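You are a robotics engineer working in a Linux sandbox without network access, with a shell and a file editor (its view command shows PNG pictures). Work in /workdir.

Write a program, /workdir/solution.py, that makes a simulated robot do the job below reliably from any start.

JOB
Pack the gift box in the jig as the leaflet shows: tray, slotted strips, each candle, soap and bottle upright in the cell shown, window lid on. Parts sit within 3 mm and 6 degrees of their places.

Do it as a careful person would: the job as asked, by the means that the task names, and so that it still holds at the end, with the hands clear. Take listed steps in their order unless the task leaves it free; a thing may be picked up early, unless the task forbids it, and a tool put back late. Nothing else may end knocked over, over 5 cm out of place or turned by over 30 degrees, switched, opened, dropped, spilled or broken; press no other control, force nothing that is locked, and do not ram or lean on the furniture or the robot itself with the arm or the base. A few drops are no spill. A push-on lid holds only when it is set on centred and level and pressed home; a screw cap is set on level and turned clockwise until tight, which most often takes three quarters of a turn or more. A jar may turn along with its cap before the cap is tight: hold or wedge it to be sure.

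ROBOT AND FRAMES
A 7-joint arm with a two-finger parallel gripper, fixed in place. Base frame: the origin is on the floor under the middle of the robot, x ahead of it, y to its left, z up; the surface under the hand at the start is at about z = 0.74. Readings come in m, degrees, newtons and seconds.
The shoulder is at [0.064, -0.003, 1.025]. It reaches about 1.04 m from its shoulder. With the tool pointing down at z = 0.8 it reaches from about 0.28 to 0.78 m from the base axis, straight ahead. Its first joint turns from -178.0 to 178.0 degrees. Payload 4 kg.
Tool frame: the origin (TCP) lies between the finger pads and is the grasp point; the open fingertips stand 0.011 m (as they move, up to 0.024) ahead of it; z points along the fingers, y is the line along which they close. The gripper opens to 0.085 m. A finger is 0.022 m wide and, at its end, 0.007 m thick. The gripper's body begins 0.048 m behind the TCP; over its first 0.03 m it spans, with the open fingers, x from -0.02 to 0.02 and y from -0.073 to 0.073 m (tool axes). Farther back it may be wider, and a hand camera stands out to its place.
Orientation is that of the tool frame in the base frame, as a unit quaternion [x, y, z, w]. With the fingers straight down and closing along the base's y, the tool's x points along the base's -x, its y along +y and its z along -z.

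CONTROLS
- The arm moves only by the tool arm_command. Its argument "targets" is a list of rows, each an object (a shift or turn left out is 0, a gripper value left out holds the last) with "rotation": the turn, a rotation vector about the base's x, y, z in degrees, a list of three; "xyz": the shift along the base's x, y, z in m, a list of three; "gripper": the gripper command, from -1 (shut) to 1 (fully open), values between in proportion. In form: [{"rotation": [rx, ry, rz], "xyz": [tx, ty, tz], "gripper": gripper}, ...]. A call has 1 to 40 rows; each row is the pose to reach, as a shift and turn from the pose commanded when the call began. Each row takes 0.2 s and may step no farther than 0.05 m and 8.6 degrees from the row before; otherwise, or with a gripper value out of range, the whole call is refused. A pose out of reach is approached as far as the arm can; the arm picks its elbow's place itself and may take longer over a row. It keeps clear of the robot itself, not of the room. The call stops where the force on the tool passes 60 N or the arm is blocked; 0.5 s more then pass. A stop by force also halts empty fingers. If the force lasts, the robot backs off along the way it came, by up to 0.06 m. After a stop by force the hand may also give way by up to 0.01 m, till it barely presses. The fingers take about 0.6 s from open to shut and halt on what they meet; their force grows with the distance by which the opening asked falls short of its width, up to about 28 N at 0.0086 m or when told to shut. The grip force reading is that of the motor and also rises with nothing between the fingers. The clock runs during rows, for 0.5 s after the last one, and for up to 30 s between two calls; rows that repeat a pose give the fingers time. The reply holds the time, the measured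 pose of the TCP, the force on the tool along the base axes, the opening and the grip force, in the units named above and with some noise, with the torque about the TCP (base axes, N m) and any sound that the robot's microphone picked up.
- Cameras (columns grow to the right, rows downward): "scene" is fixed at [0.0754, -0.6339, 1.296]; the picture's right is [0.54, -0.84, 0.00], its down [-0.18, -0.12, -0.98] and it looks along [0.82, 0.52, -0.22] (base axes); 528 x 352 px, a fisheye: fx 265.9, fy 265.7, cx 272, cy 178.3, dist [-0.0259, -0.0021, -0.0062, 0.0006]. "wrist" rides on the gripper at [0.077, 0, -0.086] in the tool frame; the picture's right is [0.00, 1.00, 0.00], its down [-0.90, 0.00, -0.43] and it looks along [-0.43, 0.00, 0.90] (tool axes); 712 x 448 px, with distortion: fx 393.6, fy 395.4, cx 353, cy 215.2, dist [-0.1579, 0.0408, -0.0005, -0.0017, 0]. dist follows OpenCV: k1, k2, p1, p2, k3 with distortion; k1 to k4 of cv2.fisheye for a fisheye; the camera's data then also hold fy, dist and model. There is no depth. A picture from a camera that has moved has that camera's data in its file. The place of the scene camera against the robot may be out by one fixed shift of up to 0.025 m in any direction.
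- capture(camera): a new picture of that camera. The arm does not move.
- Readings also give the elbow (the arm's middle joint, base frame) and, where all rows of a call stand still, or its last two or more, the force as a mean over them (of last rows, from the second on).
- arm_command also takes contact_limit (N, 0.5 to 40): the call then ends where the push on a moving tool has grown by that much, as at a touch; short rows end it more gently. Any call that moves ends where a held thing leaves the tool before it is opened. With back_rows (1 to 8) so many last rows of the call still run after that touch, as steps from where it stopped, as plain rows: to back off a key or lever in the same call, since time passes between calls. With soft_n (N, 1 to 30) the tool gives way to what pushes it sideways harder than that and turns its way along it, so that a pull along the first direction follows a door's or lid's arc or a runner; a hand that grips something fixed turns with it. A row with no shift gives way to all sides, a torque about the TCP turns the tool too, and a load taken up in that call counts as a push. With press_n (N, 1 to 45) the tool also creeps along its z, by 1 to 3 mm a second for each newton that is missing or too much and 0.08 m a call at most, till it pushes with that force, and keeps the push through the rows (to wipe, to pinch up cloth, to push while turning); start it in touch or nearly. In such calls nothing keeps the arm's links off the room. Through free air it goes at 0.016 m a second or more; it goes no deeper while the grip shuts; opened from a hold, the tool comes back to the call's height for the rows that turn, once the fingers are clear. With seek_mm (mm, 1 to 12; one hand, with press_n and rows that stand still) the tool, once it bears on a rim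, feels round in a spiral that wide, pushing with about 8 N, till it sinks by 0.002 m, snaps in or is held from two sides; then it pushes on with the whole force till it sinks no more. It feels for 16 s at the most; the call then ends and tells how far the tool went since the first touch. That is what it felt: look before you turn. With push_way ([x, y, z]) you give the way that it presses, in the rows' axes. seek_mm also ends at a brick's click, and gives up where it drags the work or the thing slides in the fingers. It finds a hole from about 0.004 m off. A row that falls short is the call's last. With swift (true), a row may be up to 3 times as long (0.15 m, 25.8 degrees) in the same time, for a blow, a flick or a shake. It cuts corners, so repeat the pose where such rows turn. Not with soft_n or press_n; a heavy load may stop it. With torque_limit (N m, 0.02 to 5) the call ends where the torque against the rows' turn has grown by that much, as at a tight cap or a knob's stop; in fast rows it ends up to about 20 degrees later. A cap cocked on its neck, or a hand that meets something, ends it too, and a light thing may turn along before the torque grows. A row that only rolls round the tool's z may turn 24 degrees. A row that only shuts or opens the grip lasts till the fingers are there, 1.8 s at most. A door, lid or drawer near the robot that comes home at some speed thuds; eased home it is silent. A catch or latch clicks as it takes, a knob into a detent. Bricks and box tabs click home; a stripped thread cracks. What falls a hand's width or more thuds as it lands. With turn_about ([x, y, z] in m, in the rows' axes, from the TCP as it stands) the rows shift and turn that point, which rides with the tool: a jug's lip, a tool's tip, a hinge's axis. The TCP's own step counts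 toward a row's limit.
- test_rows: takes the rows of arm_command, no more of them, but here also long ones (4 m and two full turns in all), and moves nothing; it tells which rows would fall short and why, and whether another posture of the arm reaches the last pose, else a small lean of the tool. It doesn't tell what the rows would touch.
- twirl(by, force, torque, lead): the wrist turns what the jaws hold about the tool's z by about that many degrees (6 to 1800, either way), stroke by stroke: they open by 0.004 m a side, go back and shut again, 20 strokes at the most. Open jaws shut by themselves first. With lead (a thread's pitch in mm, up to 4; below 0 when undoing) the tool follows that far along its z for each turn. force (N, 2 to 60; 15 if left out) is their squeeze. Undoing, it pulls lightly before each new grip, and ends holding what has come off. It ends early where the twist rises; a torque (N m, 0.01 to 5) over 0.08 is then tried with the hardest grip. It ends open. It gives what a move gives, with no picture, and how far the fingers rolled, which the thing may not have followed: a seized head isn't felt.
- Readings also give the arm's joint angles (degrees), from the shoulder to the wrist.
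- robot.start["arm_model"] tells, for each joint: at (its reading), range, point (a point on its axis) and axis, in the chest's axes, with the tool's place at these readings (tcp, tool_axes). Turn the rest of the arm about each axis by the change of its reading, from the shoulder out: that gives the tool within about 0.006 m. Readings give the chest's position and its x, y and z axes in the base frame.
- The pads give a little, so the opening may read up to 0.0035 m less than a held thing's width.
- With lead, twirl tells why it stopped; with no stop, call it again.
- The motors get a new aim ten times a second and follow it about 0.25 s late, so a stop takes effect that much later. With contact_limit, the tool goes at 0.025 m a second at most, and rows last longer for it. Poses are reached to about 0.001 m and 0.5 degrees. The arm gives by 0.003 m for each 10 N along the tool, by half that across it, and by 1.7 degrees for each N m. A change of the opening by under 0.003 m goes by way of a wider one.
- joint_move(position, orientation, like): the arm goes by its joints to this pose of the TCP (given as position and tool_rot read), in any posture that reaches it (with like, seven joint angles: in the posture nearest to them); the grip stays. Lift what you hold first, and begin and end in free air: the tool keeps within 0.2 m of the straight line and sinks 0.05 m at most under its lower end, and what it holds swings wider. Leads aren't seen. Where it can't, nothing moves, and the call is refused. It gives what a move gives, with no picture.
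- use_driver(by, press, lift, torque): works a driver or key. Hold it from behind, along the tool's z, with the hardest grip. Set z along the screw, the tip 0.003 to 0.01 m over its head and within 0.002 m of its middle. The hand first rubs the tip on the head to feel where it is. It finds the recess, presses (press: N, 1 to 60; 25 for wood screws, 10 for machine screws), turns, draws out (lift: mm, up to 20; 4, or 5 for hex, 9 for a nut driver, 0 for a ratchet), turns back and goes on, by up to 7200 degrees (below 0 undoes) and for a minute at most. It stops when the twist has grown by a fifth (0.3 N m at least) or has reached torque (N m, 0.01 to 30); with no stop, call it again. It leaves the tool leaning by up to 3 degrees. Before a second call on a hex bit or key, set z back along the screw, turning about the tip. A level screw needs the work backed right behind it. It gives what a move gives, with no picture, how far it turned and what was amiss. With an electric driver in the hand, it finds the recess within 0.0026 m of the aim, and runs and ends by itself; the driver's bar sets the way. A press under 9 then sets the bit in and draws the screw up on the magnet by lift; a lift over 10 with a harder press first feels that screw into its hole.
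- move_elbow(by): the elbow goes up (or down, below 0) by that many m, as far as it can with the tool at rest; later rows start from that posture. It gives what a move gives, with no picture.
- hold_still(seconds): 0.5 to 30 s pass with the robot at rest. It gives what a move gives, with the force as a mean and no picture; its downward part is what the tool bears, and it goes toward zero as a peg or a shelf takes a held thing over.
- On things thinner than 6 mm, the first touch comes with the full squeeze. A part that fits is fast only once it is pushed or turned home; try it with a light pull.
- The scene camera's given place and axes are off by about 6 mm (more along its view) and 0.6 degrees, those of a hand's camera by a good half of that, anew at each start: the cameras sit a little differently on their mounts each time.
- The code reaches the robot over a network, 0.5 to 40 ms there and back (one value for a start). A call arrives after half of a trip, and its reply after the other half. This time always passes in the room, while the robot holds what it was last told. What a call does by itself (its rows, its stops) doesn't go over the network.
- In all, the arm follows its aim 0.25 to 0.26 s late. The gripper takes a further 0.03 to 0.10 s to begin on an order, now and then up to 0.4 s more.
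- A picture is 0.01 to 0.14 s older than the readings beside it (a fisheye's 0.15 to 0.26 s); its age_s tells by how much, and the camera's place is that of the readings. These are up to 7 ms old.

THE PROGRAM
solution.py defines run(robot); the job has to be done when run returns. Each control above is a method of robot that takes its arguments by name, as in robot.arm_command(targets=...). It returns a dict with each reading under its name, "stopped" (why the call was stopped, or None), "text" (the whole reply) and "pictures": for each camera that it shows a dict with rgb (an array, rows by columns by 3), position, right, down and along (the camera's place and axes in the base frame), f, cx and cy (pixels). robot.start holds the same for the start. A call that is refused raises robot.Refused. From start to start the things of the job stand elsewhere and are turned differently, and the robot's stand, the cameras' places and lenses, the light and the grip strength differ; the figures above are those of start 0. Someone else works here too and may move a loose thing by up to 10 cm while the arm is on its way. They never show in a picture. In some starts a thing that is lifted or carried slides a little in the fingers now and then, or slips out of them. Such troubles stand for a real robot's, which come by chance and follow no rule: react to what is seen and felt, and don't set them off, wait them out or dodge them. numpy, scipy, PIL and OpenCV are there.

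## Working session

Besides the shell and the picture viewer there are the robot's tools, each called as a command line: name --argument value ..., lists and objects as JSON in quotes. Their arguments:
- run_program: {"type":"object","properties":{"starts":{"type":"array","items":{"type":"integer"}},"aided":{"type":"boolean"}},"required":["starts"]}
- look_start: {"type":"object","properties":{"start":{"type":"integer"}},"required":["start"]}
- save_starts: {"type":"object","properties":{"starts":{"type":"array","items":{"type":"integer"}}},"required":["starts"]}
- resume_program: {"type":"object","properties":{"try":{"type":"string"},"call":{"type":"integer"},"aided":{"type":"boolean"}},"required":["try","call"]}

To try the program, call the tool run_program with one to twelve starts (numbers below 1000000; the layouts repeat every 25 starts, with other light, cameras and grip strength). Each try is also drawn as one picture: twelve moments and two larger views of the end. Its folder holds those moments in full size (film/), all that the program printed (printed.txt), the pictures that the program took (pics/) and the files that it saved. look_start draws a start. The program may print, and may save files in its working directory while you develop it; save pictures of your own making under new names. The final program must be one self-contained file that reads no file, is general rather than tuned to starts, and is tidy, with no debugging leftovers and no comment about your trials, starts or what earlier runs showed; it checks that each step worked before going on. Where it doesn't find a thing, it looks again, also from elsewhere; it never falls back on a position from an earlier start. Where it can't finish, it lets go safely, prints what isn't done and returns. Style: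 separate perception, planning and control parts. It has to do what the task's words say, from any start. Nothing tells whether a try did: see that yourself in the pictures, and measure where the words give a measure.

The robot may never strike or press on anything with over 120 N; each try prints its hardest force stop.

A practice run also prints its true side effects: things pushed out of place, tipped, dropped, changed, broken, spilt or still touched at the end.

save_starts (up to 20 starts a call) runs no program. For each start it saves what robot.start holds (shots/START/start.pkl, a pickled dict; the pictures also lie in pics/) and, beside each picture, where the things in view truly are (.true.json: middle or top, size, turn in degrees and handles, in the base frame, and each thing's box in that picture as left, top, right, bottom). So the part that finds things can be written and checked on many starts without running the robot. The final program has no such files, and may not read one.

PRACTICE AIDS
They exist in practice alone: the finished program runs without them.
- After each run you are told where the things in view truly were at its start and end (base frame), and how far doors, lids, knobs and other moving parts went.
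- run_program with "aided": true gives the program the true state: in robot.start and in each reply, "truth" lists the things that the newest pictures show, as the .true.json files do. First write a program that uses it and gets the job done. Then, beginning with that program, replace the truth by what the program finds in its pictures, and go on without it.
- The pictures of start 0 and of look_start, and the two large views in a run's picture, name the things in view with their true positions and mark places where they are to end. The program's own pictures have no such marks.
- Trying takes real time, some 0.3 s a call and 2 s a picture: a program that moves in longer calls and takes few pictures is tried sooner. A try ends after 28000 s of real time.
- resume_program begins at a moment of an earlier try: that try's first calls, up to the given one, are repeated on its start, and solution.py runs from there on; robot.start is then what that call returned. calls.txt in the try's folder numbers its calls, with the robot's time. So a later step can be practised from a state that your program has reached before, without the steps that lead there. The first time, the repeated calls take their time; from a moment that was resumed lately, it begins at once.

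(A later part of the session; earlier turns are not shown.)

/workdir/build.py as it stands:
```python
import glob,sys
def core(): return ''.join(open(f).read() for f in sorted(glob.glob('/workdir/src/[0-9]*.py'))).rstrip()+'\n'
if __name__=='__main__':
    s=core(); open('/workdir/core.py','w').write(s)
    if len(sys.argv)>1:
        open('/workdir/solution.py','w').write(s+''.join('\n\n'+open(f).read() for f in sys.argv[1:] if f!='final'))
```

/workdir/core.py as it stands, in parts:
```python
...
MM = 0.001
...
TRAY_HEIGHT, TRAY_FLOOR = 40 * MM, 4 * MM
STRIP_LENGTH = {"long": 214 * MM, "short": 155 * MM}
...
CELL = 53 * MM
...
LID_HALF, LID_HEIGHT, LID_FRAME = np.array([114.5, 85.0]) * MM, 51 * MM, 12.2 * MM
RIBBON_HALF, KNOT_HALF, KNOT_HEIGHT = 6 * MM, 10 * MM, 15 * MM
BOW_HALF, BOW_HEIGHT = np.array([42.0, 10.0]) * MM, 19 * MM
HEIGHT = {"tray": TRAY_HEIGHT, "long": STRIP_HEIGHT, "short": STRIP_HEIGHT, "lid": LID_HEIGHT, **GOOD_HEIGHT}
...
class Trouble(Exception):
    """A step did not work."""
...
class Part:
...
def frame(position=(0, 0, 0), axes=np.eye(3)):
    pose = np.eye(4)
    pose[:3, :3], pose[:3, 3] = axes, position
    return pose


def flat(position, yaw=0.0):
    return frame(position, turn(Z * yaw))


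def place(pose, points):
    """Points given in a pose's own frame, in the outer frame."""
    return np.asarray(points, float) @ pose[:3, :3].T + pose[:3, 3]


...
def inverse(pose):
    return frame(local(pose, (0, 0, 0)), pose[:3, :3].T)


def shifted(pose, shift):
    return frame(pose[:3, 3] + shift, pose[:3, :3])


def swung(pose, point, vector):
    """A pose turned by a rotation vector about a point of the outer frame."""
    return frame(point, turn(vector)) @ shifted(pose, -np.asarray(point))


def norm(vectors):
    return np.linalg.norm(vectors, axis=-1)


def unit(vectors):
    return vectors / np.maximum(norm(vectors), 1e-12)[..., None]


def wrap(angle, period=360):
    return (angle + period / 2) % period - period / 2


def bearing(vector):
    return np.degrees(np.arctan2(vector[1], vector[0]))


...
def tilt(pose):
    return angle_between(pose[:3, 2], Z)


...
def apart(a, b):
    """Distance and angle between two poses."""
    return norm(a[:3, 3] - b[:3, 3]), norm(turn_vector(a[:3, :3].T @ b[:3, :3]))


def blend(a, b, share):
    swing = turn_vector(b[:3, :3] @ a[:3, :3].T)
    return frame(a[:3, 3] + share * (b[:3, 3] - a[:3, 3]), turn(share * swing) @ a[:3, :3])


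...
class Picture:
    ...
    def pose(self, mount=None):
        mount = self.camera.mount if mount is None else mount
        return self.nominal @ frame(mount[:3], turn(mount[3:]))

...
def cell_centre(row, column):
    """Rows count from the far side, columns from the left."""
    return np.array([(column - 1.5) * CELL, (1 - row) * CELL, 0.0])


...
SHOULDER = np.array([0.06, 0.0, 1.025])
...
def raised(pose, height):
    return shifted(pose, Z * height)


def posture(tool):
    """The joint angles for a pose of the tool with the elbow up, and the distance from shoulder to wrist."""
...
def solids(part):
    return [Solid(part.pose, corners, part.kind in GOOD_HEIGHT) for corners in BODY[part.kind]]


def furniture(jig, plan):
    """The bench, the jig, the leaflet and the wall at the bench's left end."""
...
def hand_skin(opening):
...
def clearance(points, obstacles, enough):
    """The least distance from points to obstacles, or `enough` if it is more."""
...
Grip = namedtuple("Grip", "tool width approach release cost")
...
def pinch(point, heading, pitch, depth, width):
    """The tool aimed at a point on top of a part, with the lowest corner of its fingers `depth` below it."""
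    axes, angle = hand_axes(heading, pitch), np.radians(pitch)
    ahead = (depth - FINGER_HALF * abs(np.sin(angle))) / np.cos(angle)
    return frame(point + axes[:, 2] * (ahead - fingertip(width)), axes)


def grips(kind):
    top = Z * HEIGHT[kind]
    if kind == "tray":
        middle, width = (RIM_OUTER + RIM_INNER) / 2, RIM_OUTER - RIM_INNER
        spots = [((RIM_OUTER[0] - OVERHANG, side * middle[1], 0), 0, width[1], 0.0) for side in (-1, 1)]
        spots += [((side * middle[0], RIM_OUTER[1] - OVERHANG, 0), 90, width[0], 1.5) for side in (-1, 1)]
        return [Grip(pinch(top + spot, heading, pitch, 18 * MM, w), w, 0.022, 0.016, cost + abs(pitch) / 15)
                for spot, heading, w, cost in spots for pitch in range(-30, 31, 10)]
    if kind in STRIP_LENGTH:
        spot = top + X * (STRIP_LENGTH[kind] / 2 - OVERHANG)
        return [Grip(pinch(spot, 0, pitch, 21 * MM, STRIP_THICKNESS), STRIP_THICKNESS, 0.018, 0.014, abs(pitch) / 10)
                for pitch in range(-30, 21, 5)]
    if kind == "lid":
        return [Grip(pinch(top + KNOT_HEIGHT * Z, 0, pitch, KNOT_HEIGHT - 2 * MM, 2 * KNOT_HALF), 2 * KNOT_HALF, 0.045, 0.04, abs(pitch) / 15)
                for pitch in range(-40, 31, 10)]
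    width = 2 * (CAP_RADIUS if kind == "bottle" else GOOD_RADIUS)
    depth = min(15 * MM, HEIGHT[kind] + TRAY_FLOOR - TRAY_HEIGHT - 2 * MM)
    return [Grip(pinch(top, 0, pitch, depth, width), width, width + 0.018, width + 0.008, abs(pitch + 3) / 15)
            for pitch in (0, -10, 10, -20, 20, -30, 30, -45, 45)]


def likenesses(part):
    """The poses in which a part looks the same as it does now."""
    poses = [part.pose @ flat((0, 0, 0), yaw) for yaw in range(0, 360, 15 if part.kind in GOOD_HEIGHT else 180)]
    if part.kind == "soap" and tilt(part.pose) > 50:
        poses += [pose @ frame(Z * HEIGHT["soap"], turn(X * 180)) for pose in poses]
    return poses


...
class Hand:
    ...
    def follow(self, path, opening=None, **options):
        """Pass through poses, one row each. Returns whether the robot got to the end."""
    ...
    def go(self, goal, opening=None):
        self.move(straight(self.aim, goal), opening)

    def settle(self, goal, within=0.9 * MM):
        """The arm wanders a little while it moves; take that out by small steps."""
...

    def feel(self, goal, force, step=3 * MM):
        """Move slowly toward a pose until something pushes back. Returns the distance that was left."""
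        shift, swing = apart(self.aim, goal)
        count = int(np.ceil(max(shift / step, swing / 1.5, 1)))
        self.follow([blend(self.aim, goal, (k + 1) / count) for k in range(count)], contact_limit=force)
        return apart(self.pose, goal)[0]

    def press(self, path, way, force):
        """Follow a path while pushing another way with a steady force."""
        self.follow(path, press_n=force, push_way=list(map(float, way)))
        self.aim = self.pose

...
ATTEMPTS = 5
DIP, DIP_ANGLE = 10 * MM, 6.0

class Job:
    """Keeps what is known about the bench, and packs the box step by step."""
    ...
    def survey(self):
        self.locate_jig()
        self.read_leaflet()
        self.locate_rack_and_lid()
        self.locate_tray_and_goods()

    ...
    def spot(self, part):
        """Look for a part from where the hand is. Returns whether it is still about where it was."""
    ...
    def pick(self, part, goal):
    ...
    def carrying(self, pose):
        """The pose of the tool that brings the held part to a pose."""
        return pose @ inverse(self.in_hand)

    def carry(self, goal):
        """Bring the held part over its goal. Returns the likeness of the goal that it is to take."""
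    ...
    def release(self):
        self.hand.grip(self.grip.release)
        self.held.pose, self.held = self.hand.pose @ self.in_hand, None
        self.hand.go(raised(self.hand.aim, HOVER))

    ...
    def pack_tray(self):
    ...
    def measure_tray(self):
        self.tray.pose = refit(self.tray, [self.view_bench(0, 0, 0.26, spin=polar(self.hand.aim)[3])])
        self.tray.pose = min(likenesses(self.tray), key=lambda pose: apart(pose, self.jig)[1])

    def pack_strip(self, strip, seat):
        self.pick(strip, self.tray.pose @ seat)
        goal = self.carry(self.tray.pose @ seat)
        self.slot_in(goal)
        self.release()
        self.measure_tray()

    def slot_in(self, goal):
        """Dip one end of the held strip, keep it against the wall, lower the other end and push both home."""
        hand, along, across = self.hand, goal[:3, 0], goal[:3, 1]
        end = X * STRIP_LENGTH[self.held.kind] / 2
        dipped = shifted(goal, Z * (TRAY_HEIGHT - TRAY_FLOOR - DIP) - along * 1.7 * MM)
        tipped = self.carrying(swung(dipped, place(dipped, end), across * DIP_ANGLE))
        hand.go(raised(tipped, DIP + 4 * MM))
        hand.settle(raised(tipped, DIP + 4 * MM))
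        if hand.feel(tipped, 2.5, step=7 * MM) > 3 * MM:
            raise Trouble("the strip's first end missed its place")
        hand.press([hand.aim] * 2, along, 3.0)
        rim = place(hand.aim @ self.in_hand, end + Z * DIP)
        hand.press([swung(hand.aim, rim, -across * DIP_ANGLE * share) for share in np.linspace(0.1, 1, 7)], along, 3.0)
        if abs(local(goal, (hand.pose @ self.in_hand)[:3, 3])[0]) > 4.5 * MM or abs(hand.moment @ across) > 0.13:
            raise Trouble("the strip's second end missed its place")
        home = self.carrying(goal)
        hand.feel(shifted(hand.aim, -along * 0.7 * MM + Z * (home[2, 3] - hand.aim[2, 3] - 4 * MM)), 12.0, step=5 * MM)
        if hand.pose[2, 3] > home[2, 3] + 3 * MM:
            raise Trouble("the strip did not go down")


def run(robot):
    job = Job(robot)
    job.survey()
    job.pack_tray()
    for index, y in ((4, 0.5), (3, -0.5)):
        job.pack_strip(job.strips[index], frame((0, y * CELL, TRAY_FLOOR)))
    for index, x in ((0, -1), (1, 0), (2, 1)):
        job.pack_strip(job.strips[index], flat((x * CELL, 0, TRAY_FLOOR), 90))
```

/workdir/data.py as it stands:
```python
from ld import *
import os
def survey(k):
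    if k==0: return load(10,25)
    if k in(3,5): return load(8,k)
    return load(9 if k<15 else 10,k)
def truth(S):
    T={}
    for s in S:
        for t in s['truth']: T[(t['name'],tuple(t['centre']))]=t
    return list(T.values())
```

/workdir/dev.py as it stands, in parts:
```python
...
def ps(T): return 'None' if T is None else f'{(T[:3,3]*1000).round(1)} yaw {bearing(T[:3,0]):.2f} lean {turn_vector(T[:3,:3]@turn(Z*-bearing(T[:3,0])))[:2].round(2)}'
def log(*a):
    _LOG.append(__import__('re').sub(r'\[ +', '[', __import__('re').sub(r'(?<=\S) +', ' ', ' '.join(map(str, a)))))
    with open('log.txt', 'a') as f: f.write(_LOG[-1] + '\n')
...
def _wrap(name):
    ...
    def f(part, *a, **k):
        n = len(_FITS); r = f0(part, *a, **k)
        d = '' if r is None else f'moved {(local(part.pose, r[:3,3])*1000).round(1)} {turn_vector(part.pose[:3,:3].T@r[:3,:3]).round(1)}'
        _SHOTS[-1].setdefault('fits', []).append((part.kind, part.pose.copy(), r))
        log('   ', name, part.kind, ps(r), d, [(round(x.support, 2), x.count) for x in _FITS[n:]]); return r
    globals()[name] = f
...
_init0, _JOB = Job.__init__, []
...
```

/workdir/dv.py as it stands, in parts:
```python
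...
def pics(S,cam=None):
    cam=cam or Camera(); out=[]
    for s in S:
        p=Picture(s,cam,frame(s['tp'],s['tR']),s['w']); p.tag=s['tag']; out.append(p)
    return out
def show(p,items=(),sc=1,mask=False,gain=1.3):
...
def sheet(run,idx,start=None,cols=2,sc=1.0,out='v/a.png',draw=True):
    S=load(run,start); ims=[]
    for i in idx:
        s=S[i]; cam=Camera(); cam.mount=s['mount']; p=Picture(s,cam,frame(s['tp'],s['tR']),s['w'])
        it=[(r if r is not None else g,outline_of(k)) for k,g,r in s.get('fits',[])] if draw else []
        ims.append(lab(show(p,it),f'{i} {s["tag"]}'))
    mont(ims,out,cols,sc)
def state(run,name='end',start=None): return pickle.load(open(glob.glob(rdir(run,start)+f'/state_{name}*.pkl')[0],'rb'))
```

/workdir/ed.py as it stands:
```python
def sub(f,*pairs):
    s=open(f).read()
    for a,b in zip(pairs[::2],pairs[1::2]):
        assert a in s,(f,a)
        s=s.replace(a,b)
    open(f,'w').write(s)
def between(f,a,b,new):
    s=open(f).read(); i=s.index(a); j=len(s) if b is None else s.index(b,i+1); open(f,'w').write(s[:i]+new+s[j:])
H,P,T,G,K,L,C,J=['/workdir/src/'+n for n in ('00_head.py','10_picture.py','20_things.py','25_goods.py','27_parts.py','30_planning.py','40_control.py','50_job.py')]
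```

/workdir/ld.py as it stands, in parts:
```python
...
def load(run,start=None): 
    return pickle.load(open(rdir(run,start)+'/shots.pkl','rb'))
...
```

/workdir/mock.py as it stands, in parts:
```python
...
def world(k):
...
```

View /workdir/v/a.png

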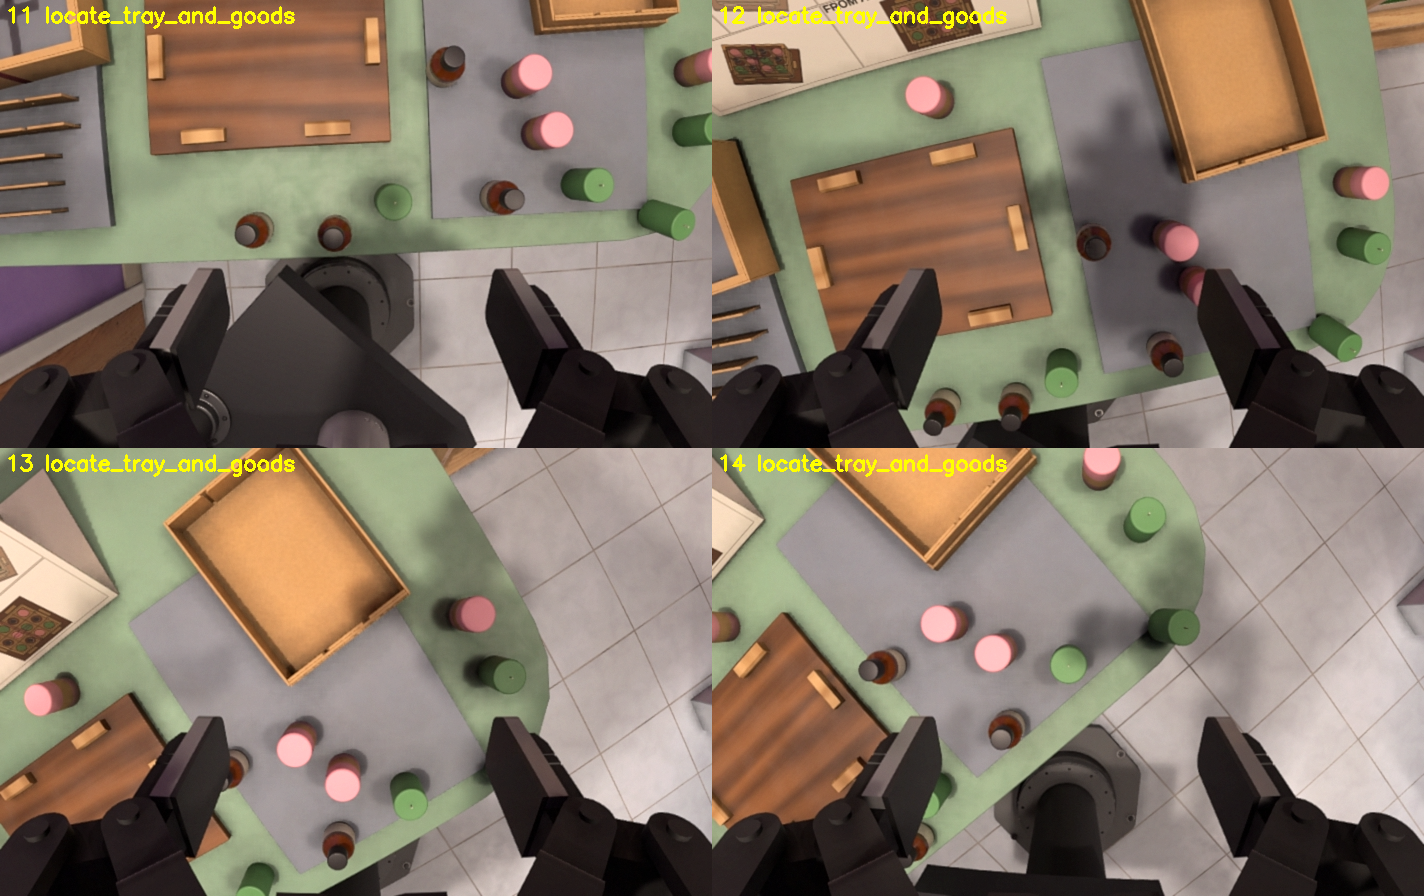

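```bash
cd /workdir && python3 -c "
from dv import *
S=load(18,16); n=len(S); print(n)
sheet(18,[n-4,n-3,n-2,n-1],16,draw=False)
s=state(18,'survey',16); print([(k,(p[:3,3]*1000).round().tolist(),round(tilt(p))) for k,p in s['goods']])
import json
for t in S[-3]['truth']: print(t)
"
```

```text
19
[('candle', [319.0, 180.0, 740.0], 1), ('candle', [643.0, -44.0, 740.0], 1), ('candle', [533.0, -77.0, 746.0], 15), ('candle', [481.0, 25.0, 744.0], 3), ('soap', [492.0, 104.0, 743.0], 0), ('bottle', [249.0, 202.0, 740.0], 1), ('bottle', [466.0, 235.0, 745.0], 1), ('bottle', [190.0, 271.0, 739.0], 1), ('soap', [518.0, 163.0, 743.0], 0), ('bottle', [406.0, 91.0, 747.0], 1), ('soap', [700.0, 6.0, 737.0], 1), ('soap', [499.0, 469.0, 739.0], 1)]
{'name': 'kraft tray', 'centre': [0.715, 0.217, 0.766], 'size': [0.227, 0.168, 0.04], 'yaw': -130.0, 'tilt': 0, 'foot_top_z': [0.746, 0.786]}
{'name': 'long strip', 'centre': [0.057, 0.589, 0.762], 'size': [0.214, 0.003, 0.036], 'yaw': -44.0, 'tilt': 0, 'foot_top_z': [0.744, 0.78]}
{'name': 'long strip', 'centre': [0.08, 0.613, 0.762], 'size': [0.214, 0.003, 0.036], 'yaw': -44.0, 'tilt': 0, 'foot_top_z': [0.744, 0.78]}
{'name': 'short strip', 'centre': [-0.011, 0.518, 0.762], 'size': [0.155, 0.003, 0.036], 'yaw': -44.0, 'tilt': 0, 'foot_top_z': [0.744, 0.78]}
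{'name': 'short strip', 'centre': [0.012, 0.542, 0.762], 'size': [0.155, 0.003, 0.036], 'yaw': -44.0, 'tilt': 0, 'foot_top_z': [0.744, 0.78]}
{'name': 'short strip', 'centre': [0.034, 0.566, 0.762], 'size': [0.155, 0.003, 0.036], 'yaw': -44.0, 'tilt': 0, 'foot_top_z': [0.744, 0.78]}
{'name': 'green candle', 'centre': [0.319, 0.179, 0.766], 'size': [0.038, 0.038, 0.052], 'yaw': -116.0, 'tilt': 0, 'foot_top_z': [0.74, 0.792]}
{'name': 'oil bottle', 'centre': [0.25, 0.201, 0.77], 'size': [0.038, 0.038, 0.06], 'yaw': -21.0, 'tilt': 0, 'foot_top_z': [0.74, 0.8]}
{'name': 'pink soap', 'centre': [0.492, 0.105, 0.773], 'size': [0.038, 0.038, 0.054], 'yaw': -40.0, 'tilt': 0, 'foot_top_z': [0.746, 0.8]}
{'name': 'green candle', 'centre': [0.532, -0.085, 0.769], 'size': [0.038, 0.038, 0.052], 'yaw': 171.0, 'tilt': 13, 'foot_top_z': [0.74, 0.799]}
{'name': 'oil bottle', 'centre': [0.191, 0.271, 0.77], 'size': [0.038, 0.038, 0.06], 'yaw': 102.0, 'tilt': 0, 'foot_top_z': [0.74, 0.8]}
{'name': 'pink soap', 'centre': [0.519, 0.163, 0.773], 'size': [0.038, 0.038, 0.054], 'yaw': -45.0, 'tilt': 0, 'foot_top_z': [0.746, 0.8]}
{'name': 'green candle', 'centre': [0.644, -0.045, 0.766], 'size': [0.038, 0.038, 0.052], 'yaw': -168.0, 'tilt': 0, 'foot_top_z': [0.74, 0.792]}
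{'name': 'oil bottle', 'centre': [0.467, 0.235, 0.776], 'size': [0.038, 0.038, 0.06], 'yaw': 110.0, 'tilt': 0, 'foot_top_z': [0.746, 0.806]}
{'name': 'pink soap', 'centre': [0.5, 0.469, 0.767], 'size': [0.038, 0.038, 0.054], 'yaw': -39.0, 'tilt': 0, 'foot_top_z': [0.74, 0.794]}
{'name': 'green candle', 'centre': [0.485, 0.027, 0.772], 'size': [0.038, 0.038, 0.052], 'yaw': 97.0, 'tilt': 0, 'foot_top_z': [0.746, 0.798]}
```

View /workdir/v/a.png

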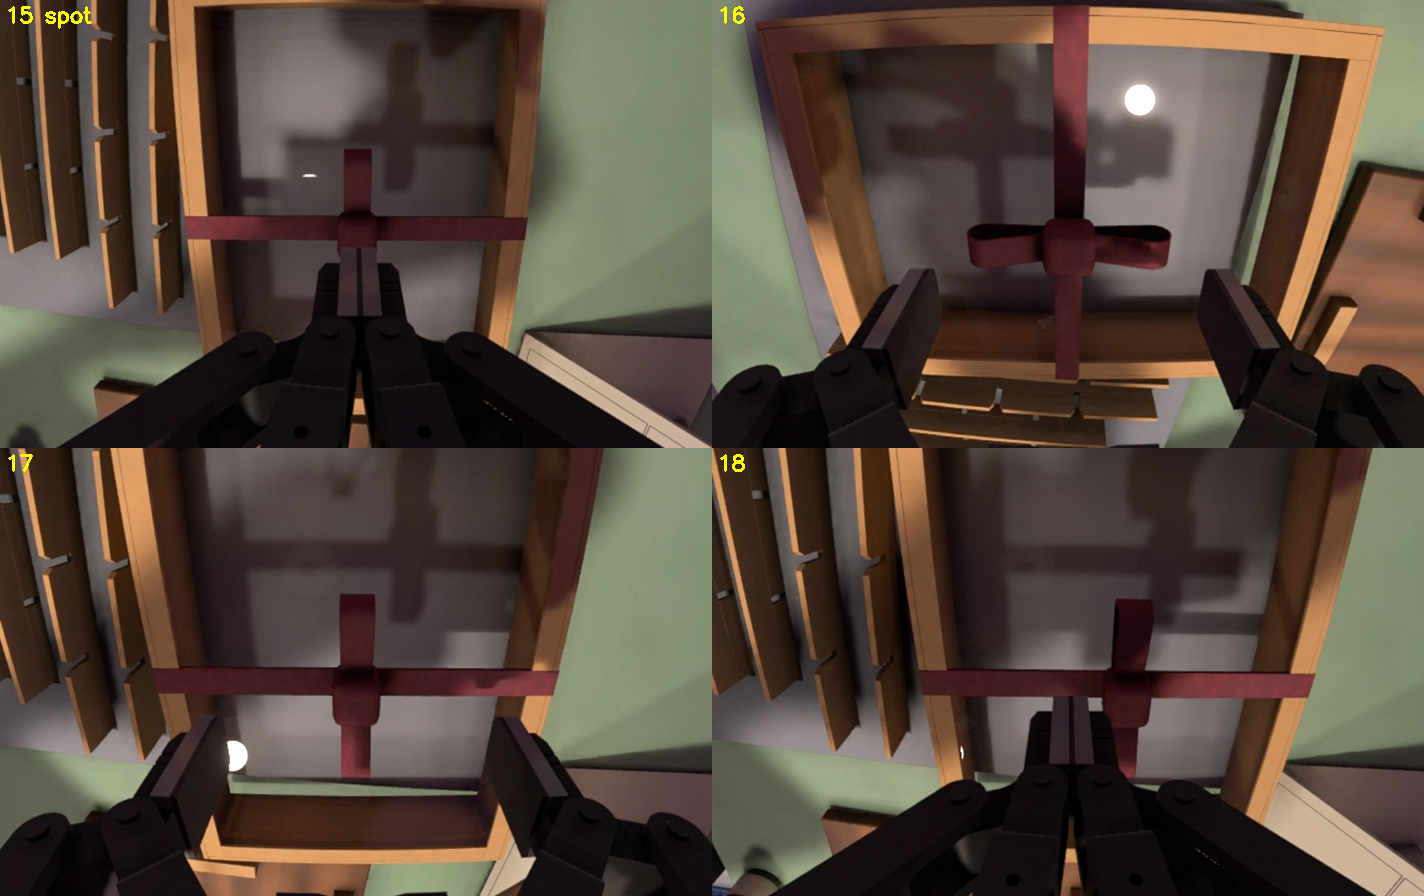

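```bash
cd /workdir && python3 - <<'EOF'
from ed import *
sub(H,'RIBBON_HALF, KNOT_HALF, KNOT_HEIGHT = 6 * MM, 10 * MM, 15 * MM\nBOW_HALF, BOW_HEIGHT = np.array([42.0, 10.0]) * MM, 19 * MM','RIBBON_HALF, BOW_HALF, BOW_HEIGHT = 6 * MM, np.array([41.0, 9.0]) * MM, 18 * MM')
sub(L,'''        return [Grip(pinch(top + KNOT_HEIGHT * Z, 0, pitch, KNOT_HEIGHT - 2 * MM, 2 * KNOT_HALF), 2 * KNOT_HALF, 0.045, 0.04, abs(pitch) / 15)
                for pitch in range(-40, 31, 10)]''','''        width = 2 * BOW_HALF[1]
        return [Grip(pinch(top + BOW_HEIGHT * Z, 0, pitch, BOW_HEIGHT - 2 * MM, width), width, 0.045, 0.04, abs(pitch) / 15)
                for pitch in range(-30, 31, 10)]''')
EOF
cat > t1.py <<'EOF'
from mock import *
for k in range(25):
    W=world(k); lid=Part('lid',W['lid']); obs=furniture(W['jig'],W['plan'])+[solids(lid)[0]]
    o=W['lid'][:3,3]-SHOULDER; out=[]
    for skew in (0,10,20,30,40,50,60,75):
        best=None
        for pitch in range(0,-71,-5):
            for sg in (1,-1):
                for P in likenesses(lid):
                    g=pinch(Z*(LID_HEIGHT+BOW_HEIGHT)-X*0.007*np.tan(np.radians(-pitch))*0,sg*skew,pitch,16*MM,18*MM); T=P@g
                    j,span=posture(T)
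                    if span<0.716 and posture(raised(T,.04))[1]<0.72 and best is None:
                        best=(pitch,round(clearance(place(T,hand_skin(.03)),obs,.02)*1000),round(j[4]),round(j[5]))
        out.append(best)
    print(k,round(norm(o[:2]),3),round(wrap(bearing(W['lid'][:3,0])-bearing(o),180)),*out)
EOF
python3 t1.py
```

```text
0 0.849 80 None None None (-70, -22, -74, 64) (-50, 2, -49, 53) (-40, 3, -30, 52) (-35, 3, -18, 52) (-35, 3, -5, 45)
1 0.842 50 (-60, -3, -63, 62) (-45, 2, -43, 54) (-35, 3, -24, 57) (-35, 3, -19, 48) (-30, 3, -8, 56) (-30, 3, 0, 54) (-35, 3, 10, 43) (-35, 3, 21, 53)
2 0.866 51 None (-45, 2, -46, 52) (-35, 3, -26, 52) (-35, 3, -22, 42) (-30, 3, -8, 49) (-30, 3, 0, 47) (-30, 3, 8, 48) (-35, 3, 24, 46)
3 0.715 50 (-5, 3, -4, 77) (-5, 3, -4, 79) (-5, 3, -2, 74) (-5, 3, -2, 73) (-5, 3, -1, 73) (-5, 3, 0, 72) (-5, 3, 1, 73) (-5, 3, 4, 78)
4 0.823 89 None None None None (-40, 3, 41, 63) (-30, 3, 26, 62) (-25, 3, -16, 60) (-25, 3, 10, 53)
5 0.793 51 (-30, 3, -29, 64) (-25, 3, -21, 60) (-20, 3, -13, 63) (-20, 3, -9, 58) (-20, 3, -5, 55) (-20, 3, 0, 54) (-20, 3, 5, 55) (-20, 3, 11, 60)
6 0.795 -34 (-30, 3, 23, 57) (-25, 3, 14, 60) (-25, 3, 9, 55) (-25, 3, 3, 53) (-25, 3, -3, 53) (-25, 3, -9, 56) (-25, 3, -14, 61) (-30, 3, -24, 64)
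7 0.898 72 None None None None (-55, 2, -53, 44) (-45, 2, -29, 45) (-45, 2, -20, 35) (-45, 2, 5, 31)
8 0.796 53 (-30, 3, -29, 68) (-25, 3, -21, 64) (-20, 3, -13, 65) (-20, 3, -10, 60) (-20, 3, -6, 56) (-20, 3, -1, 55) (-20, 3, 4, 55) (-20, 3, 10, 59)
9 0.847 80 None None None (-60, -3, -62, 62) (-45, 2, -41, 54) (-40, 3, -31, 48) (-35, 3, -18, 48) (-35, 3, 22, 54)
10 0.839 -50 (-55, 2, 56, 63) (-40, 3, 35, 59) (-35, 3, 25, 55) (-35, 3, 19, 46) (-30, 3, 7, 53) (-30, 3, 0, 52) (-30, 3, -7, 53) (-35, 3, -22, 51)
11 0.787 48 (-25, 3, -22, 66) (-20, 3, -15, 66) (-20, 3, -12, 60) (-20, 3, -8, 56) (-15, 3, -2, 67) (-15, 3, 1, 66) (-15, 3, 4, 67) (-20, 3, 12, 59)
12 0.862 53 None (-45, 2, -45, 55) (-35, 3, -27, 55) (-35, 3, -23, 44) (-30, 3, -10, 49) (-30, 3, -2, 47) (-30, 3, 6, 47) (-35, 3, 23, 43)
13 0.885 4 (-35, 3, -4, 41) (-35, 3, -14, 45) (-35, 3, 16, 47) (-40, 3, 31, 45) (-50, 2, 52, 46) None None None
14 0.863 -40 (-45, 2, 46, 51) (-35, 3, 26, 51) (-35, 3, 21, 42) (-30, 3, 8, 49) (-30, 3, 0, 47) (-30, 3, -8, 49) (-35, 3, -22, 42) (-40, 3, -37, 49)
15 0.945 18 (-60, -3, -58, 27) (-55, 2, -27, 22) (-55, 2, 3, 19) (-55, 2, 30, 25) (-60, -3, 54, 31) None None None
16 0.684 62 (0, 3, 0, 76) (0, 3, 0, 76) (0, 3, 0, 76) (0, 3, 0, 76) (0, 3, 0, 76) (0, 3, 0, 76) (0, 3, 0, 76) (0, 3, 0, 76)
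17 0.857 46 (-60, -3, -63, 58) (-45, 2, -40, 52) (-40, 3, -29, 47) (-35, 3, -15, 49) (-35, 3, -6, 45) (-35, 3, 4, 44) (-35, 3, 13, 48) (-40, 3, 30, 50)
18 0.84 -37 (-40, 3, 34, 56) (-35, 3, 23, 53) (-35, 3, 17, 45) (-30, 3, 5, 54) (-30, 3, -2, 53) (-30, 3, -9, 56) (-35, 3, -21, 50) (-40, 3, -33, 58)
19 0.861 65 None None (-60, -3, -62, 56) (-45, 2, -38, 52) (-40, 3, -26, 47) (-35, 3, -12, 51) (-35, 3, -4, 47) (-35, 3, 11, 49)
20 0.766 50 (-20, 3, -18, 69) (-15, 3, -11, 71) (-15, 3, -9, 66) (-15, 3, -6, 63) (-15, 3, -3, 61) (-15, 3, 0, 60) (-15, 3, 3, 61) (-15, 3, 8, 64)
21 0.804 80 None None None (-40, 3, -37, 65) (-35, 3, -29, 57) (-30, 3, -19, 55) (-25, 3, -10, 60) (-25, 3, 14, 64)
22 0.918 38 (-65, -10, -75, 48) (-50, 2, -47, 39) (-45, 2, -29, 34) (-40, 3, -10, 39) (-40, 3, 4, 37) (-45, 2, 24, 29) (-45, 2, 33, 40) (-65, 2, 75, 48)
23 0.885 -41 (-55, 2, 61, 50) (-45, 2, 43, 42) (-40, 3, 28, 38) (-35, 3, 11, 43) (-35, 3, 1, 40) (-35, 3, -10, 42) (-40, 3, -27, 37) (-45, 2, -42, 47)
24 0.871 38 (-45, 2, -45, 50) (-35, 3, -25, 52) (-35, 3, -19, 42) (-30, 3, -7, 50) (-30, 3, 1, 49) (-35, 3, 14, 38) (-35, 3, 22, 45) (-40, 3, 36, 53)
```

```bash
cd /workdir && grep '==' runs/017_start1/log.txt | cut -c1-220 | head -60; python3 -c "
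from dv import *
S=load(16,1); p=pics([S[15]])[0]
im=show(p,gain=1.5); a=cv2.resize(im[40:130,100:500],None,fx=3.4,fy=3.4,interpolation=cv2.INTER_CUBIC)
S=load(18,16); p=pics([S[16]])[0]; im=show(p,gain=2.0); b=cv2.resize(im[370:448,150:550],None,fx=3.4,fy=3.4,interpolation=cv2.INTER_CUBIC)
cv2.imwrite('v/a.png',np.vstack([a,b]))
"
```

```text
== TRY 3.5 1.5 1
== dip end 103.3 24.3 30.0 F [0.3 0.5 -0.6] M [-0.01 -0.01 0. ] 
== press end 105.1 25.3 29.7 F [0.7 -0.5 -0.4] M [0.02 -0.01 -0. ] 
== wiggle end 109.4 25.7 29.7 F [0. 1. -0.1] M [0. -0.02 0.04] 
== level end 110.7 25.8 29.9 F [-2.7 0.3 -1.1] M [-0.04 -0.09 -0.05] 
== back end 110.6 25.7 29.8 F [-1.7 0.3 -0.1] M [-0.06 -0.06 -0.07] 
== home end 111.0 25.7 3.2 F [-1.2 0.2 -6. ] M [-0.02 -0.42 0. ] 
== [([0.577, 0.189, 0.774], -90.0, 0, [0.754, 0.794])] [([0.5, 0.484, 0.762], -88.0, 0, [0.744, 0.78]), ([0.603, 0.19, 0.776], -90.0, 0, [0.758, 0.794])]
== [([0.577, 0.191, 0.78], -89.0, 3, [0.754, 0.806])] [([0.5, 0.484, 0.762], -88.0, 0, [0.744, 0.78]), ([0.602, 0.19, 0.823], -90.0, 1, [0.803, 0.842])] [601.6 193.2 804.4] yaw 90.18 lean [0.61 0.25]
== TRY 3.5 -1.5 1
== dip end 103.2 30.1 30.3 F [-0.8 0.5 0.2] M [-0. -0.02 -0. ] 
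== press end 104.8 30.3 30.6 F [0.1 -0.5 0.4] M [0. 0.01 0.01] 
== wiggle end 115.0 30.3 30.2 F [-0.2 0.4 -0.9] M [0.02 0.04 -0.03] 
== level end 120.5 31.2 32.8 F [-2.1 -0.3 -4. ] M [-0.01 -0.34 0.02] 
== [([0.577, 0.203, 0.78], -89.0, 3, [0.754, 0.807])] [([0.5, 0.484, 0.762], -88.0, 0, [0.744, 0.78]), ([0.608, 0.199, 0.808], -90.0, 2, [0.785, 0.83])]
== [([0.577, 0.205, 0.78], -89.0, 3, [0.754, 0.807])] [([0.5, 0.484, 0.762], -88.0, 0, [0.744, 0.78]), ([0.608, 0.2, 0.855], -90.0, 2, [0.833, 0.876])] [607.4 202.9 835. ] yaw 89.86 lean [-0.06 0.42]
== TRY 1.5 0 1
== dip end 106.0 27.9 31.2 F [0.1 -0.3 -0. ] M [0. 0.01 0.01] 
== press end 107.7 28.3 31.2 F [0.1 -0.4 -0.9] M [0.02 0.07 0.01] 
== wiggle end 118.4 28.3 31.7 F [-0.3 -0.1 0.2] M [0.02 0.03 -0.01] 
== level end 125.4 27.9 31.2 F [-1.1 0.2 -2.1] M [-0.01 -0.34 -0.01] 
== [([0.577, 0.207, 0.78], -89.0, 3, [0.754, 0.807])] [([0.5, 0.484, 0.762], -88.0, 0, [0.744, 0.78]), ([0.605, 0.204, 0.806], -90.0, 3, [0.783, 0.83])]
== [([0.577, 0.208, 0.78], -89.0, 3, [0.754, 0.807])] [([0.5, 0.484, 0.762], -88.0, 0, [0.744, 0.78]), ([0.607, 0.206, 0.856], -90.0, 3, [0.833, 0.879])] [606.8 208.3 835.9] yaw 90.14 lean [0.08 -0.12]
== TRY 1.5 1.5 0
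== dip end 106.0 25.2 29.2 F [0.7 -0.7 -0.4] M [0. 0.04 0.01] 
== press end 108.5 25.1 28.8 F [-0.7 0.2 -0.9] M [0.02 -0. 0.01] 
== wiggle end 118.0 25.4 29.1 F [0.2 0.8 0.2] M [0.01 0.01 -0. ] 
== level end 125.8 25.5 28.9 F [0. -0. -2.] M [0.02 -0.32 0.01] 
== [([0.577, 0.208, 0.78], -89.0, 3, [0.754, 0.807])] [([0.5, 0.484, 0.762], -88.0, 0, [0.744, 0.78]), ([0.602, 0.205, 0.805], -90.0, 4, [0.78, 0.831])]
== [([0.577, 0.208, 0.78], -89.0, 3, [0.754, 0.807])] [([0.5, 0.484, 0.762], -88.0, 0, [0.744, 0.78]), ([0.602, 0.207, 0.855], -90.0, 3, [0.831, 0.879])] [602. 209.7 834.6] yaw 89.84 lean [-0.19 0.37]
== TRY 3.5 0 0
== dip end 102.6 28.9 29.1 F [0. -0.4 0.3] M [0.01 -0.04 0.05] 
== press end 104.2 29.0 29.2 F [-0. 0.8 -0.3] M [-0.02 0.01 -0.03] 
== wiggle end 114.4 29.0 29.4 F [-0.3 0. 0.4] M [0.02 -0.02 -0.04] 
== level end 122.6 28.7 30.0 F [-0.4 1. -1.1] M [0.01 -0.16 -0.04] 
== back end 121.4 28.5 29.2 F [0.4 0.9 -1.3] M [0.01 -0.18 -0.06] 
== home end 120.7 28.6 22.0 F [-1. -1.4 -2. ] M [0.05 -0.08 0. ] stopped in row 5: the force on the tool 
== [([0.577, 0.207, 0.78], -89.0, 3, [0.754, 0.807])] [([0.5, 0.484, 0.762], -88.0, 0, [0.744, 0.78]), ([0.606, 0.2, 0.8], -90.0, 7, [0.769, 0.831])]
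== [([0.577, 0.207, 0.78], -89.0, 3, [0.754, 0.807])] [([0.5, 0.484, 0.762], -88.0, 0, [0.744, 0.78]), ([0.605, 0.2, 0.85], -90.0, 6, [0.821, 0.88])] [604.8 202.7 827.4] yaw 89.88 lean [0.03 -0.04]
== TRY 1.5 -1.5 0
== dip end 105.3 29.3 29.3 F [0.9 -0.8 0.1] M [0.03 0.03 0.01] 
== press end 107.2 29.3 29.3 F [0.2 -0.4 0.1] M [-0.03 -0.01 -0.01] 
== wiggle end 117.1 28.5 29.8 F [-0.4 -0.5 -0.3] M [0.02 -0. 0.01] 
== level end 125.8 28.7 29.5 F [-0.7 0.4 0. ] M [-0.04 -0.02 0.03] 
== back end 123.4 29.2 30.0 F [-0.1 1. 0.2] M [0.02 -0.02 -0.01] 
== home end 123.8 30.2 22.2 F [-1.1 -1. -1.4] M [0.01 -0.18 -0.02] stopped in row 5: the force on the tool 
== [([0.578, 0.209, 0.78], -89.0, 3, [0.754, 0.807])] [([0.5, 0.484, 0.762], -88.0, 0, [0.744, 0.78]), ([0.608, 0.203, 0.8], -90.0, 7, [0.77, 0.831])]
== [([0.578, 0.209, 0.78], -89.0, 3, [0.754, 0.807])] [([0.5, 0.484, 0.762], -88.0, 0, [0.744, 0.78]), ([0.605, 0.203, 0.848], -90.0, 7, [0.818, 0.879])] [605.3 205.6 825.4] yaw 90.07 lean [-0.49 0.12]
```

View /workdir/v/a.png

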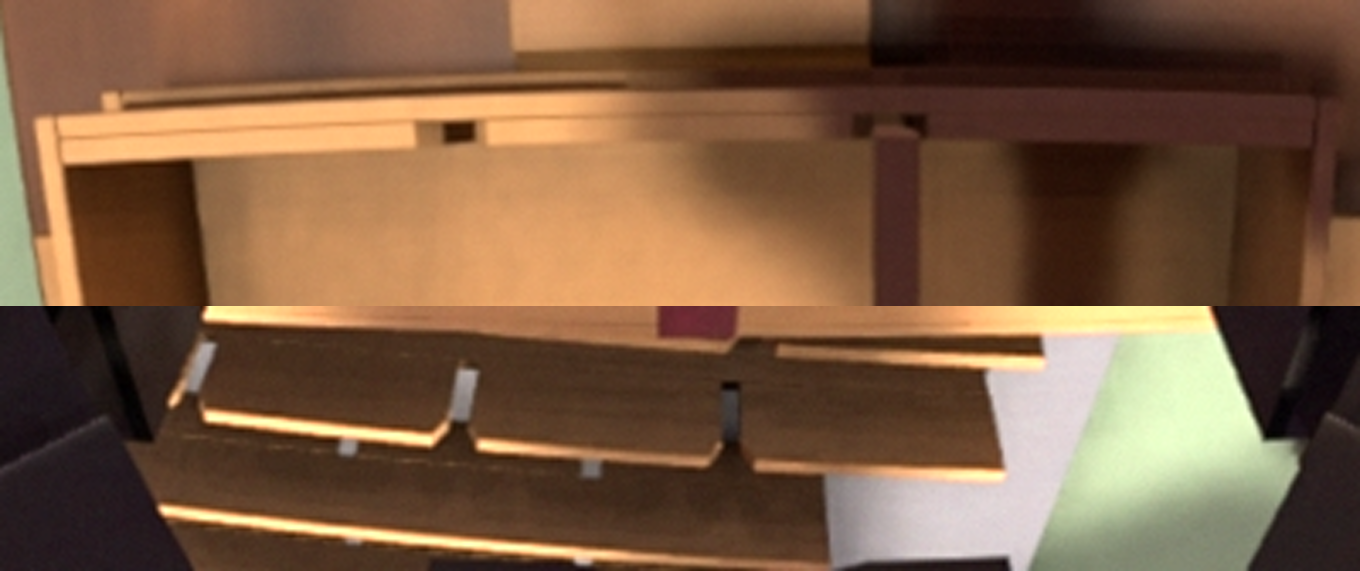

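```bash
cd /workdir && python3 - <<'EOF'
from ed import *
sub(C,'''    def feel(self, goal, force, step=3 * MM):
        """Move slowly toward a pose until something pushes back. Returns the distance that was left."""
        shift, swing = apart(self.aim, goal)
        count = int(np.ceil(max(shift / step, swing / 1.5, 1)))
        self.follow([blend(self.aim, goal, (k + 1) / count) for k in range(count)], contact_limit=force)
        return apart(self.pose, goal)[0]
''','''    def feel(self, goal, force, step=5 * MM, **options):
        """Move slowly toward a pose until something pushes back. Returns how much of the way was left."""
        shift, swing = apart(self.aim, goal)
        way, count = unit(goal[:3, 3] - self.aim[:3, 3]), int(np.ceil(max(shift / step, swing / 1.5, 1)))
        self.follow([blend(self.aim, goal, (k + 1) / count) for k in range(count)], contact_limit=force, **options)
        return (goal[:3, 3] - self.pose[:3, 3]) @ way
''')
between(J,'    def pack_strip(',None,'''    def pack_strip(self, strip, seat):
        self.pick(strip, self.tray.pose @ seat)
        goal = self.carry(self.tray.pose @ seat)
        self.slot_in(goal)
        self.release()
        self.measure_tray()

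    def slot_in(self, goal):
        """Dip one end of the held strip, keep it against the wall, lower the other end and push both home."""
        hand, along, across = self.hand, goal[:3, 0], goal[:3, 1]
        end, angle = X * STRIP_LENGTH[self.held.kind] / 2, DIP_ANGLE[self.held.kind]
        dipped = shifted(goal, Z * (TRAY_HEIGHT - TRAY_FLOOR - DIP) - along * 2.5 * MM)
        tipped = self.carrying(swung(dipped, place(dipped, end), across * angle))
        hand.go(raised(tipped, DIP + 4 * MM))
        hand.settle(raised(tipped, DIP + 4 * MM))
        if hand.feel(tipped, 2.5, step=7 * MM) > 3 * MM:
            raise Trouble("the strip's first end missed its place")
        wiggle = (0, 0, 1.2, 2.4, 1.2, 0, -1.2, -2.4, -1.2, 0) if self.held.kind == "long" else (0, 0)
        hand.press([shifted(hand.aim, across * side * MM) for side in wiggle], along, 2.0)
        rim = place(hand.aim @ self.in_hand, end + Z * DIP)
        hand.press([swung(hand.aim, rim, -across * angle * share) for share in np.linspace(0.1, 1, 7)], along, 2.0)
        if abs(hand.moment @ across) > 0.25:
            raise Trouble("the strip's second end missed its place")
        home = self.carrying(goal)
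        hand.go(shifted(hand.aim, -along * 1.6 * MM))
        hand.feel(shifted(hand.aim, Z * (home[2, 3] - hand.aim[2, 3] - 5 * MM)), 12.0, soft_n=1.0)
        if hand.pose[2, 3] > home[2, 3] + 3 * MM:
            raise Trouble("the strip did not go down")

    def pack_good(self, good, seat):
        self.pick(good, self.tray.pose @ seat)
        goal = self.carry(self.tray.pose @ seat)
        self.set_down(goal)
        self.release()
        self.spot(good)

    def set_down(self, goal):
        hand, tool = self.hand, self.carrying(goal)
        hand.go(raised(tool, TRAY_HEIGHT + 4 * MM))
        if hand.feel(raised(tool, 4 * MM), 4.0, step=10 * MM) > 4 * MM:
            raise Trouble("it met something")
        hand.settle(raised(tool, 3 * MM))
        hand.feel(raised(tool, -4 * MM), 2.0, step=4 * MM)


def run(robot):
    job = Job(robot)
    job.survey()
    job.pack_tray()
    for index, y in ((4, 0.5), (3, -0.5)):
        job.pack_strip(job.strips[index], frame((0, y * CELL, TRAY_FLOOR)))
    for index, x in ((0, -1), (1, 0), (2, 1)):
        job.pack_strip(job.strips[index], flat((x * CELL, 0, TRAY_FLOOR), 90))
    loose = list(job.goods)
    for cell, kind in job.layout.items():
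        good = min((g for g in loose if g.kind == kind), key=lambda g: norm(g.middle - job.jig[:3, 3]))
        loose.remove(good)
        job.pack_good(good, frame(cell_centre(*cell) + Z * TRAY_FLOOR))
''')
sub(J,'DIP, DIP_ANGLE = 10 * MM, 6.0','DIP, DIP_ANGLE = 10 * MM, {"long": 6.0, "short": 10.0}')
sub('dev.py',"log('   ', name, part.kind, ps(r), d,","log('   ', name, part.kind, ps(r if r is None or _JOB[0].jig is None else inverse(_JOB[0].jig) @ r), d,")
EOF
python3 build.py dev.py
```

```text
(no output)
```

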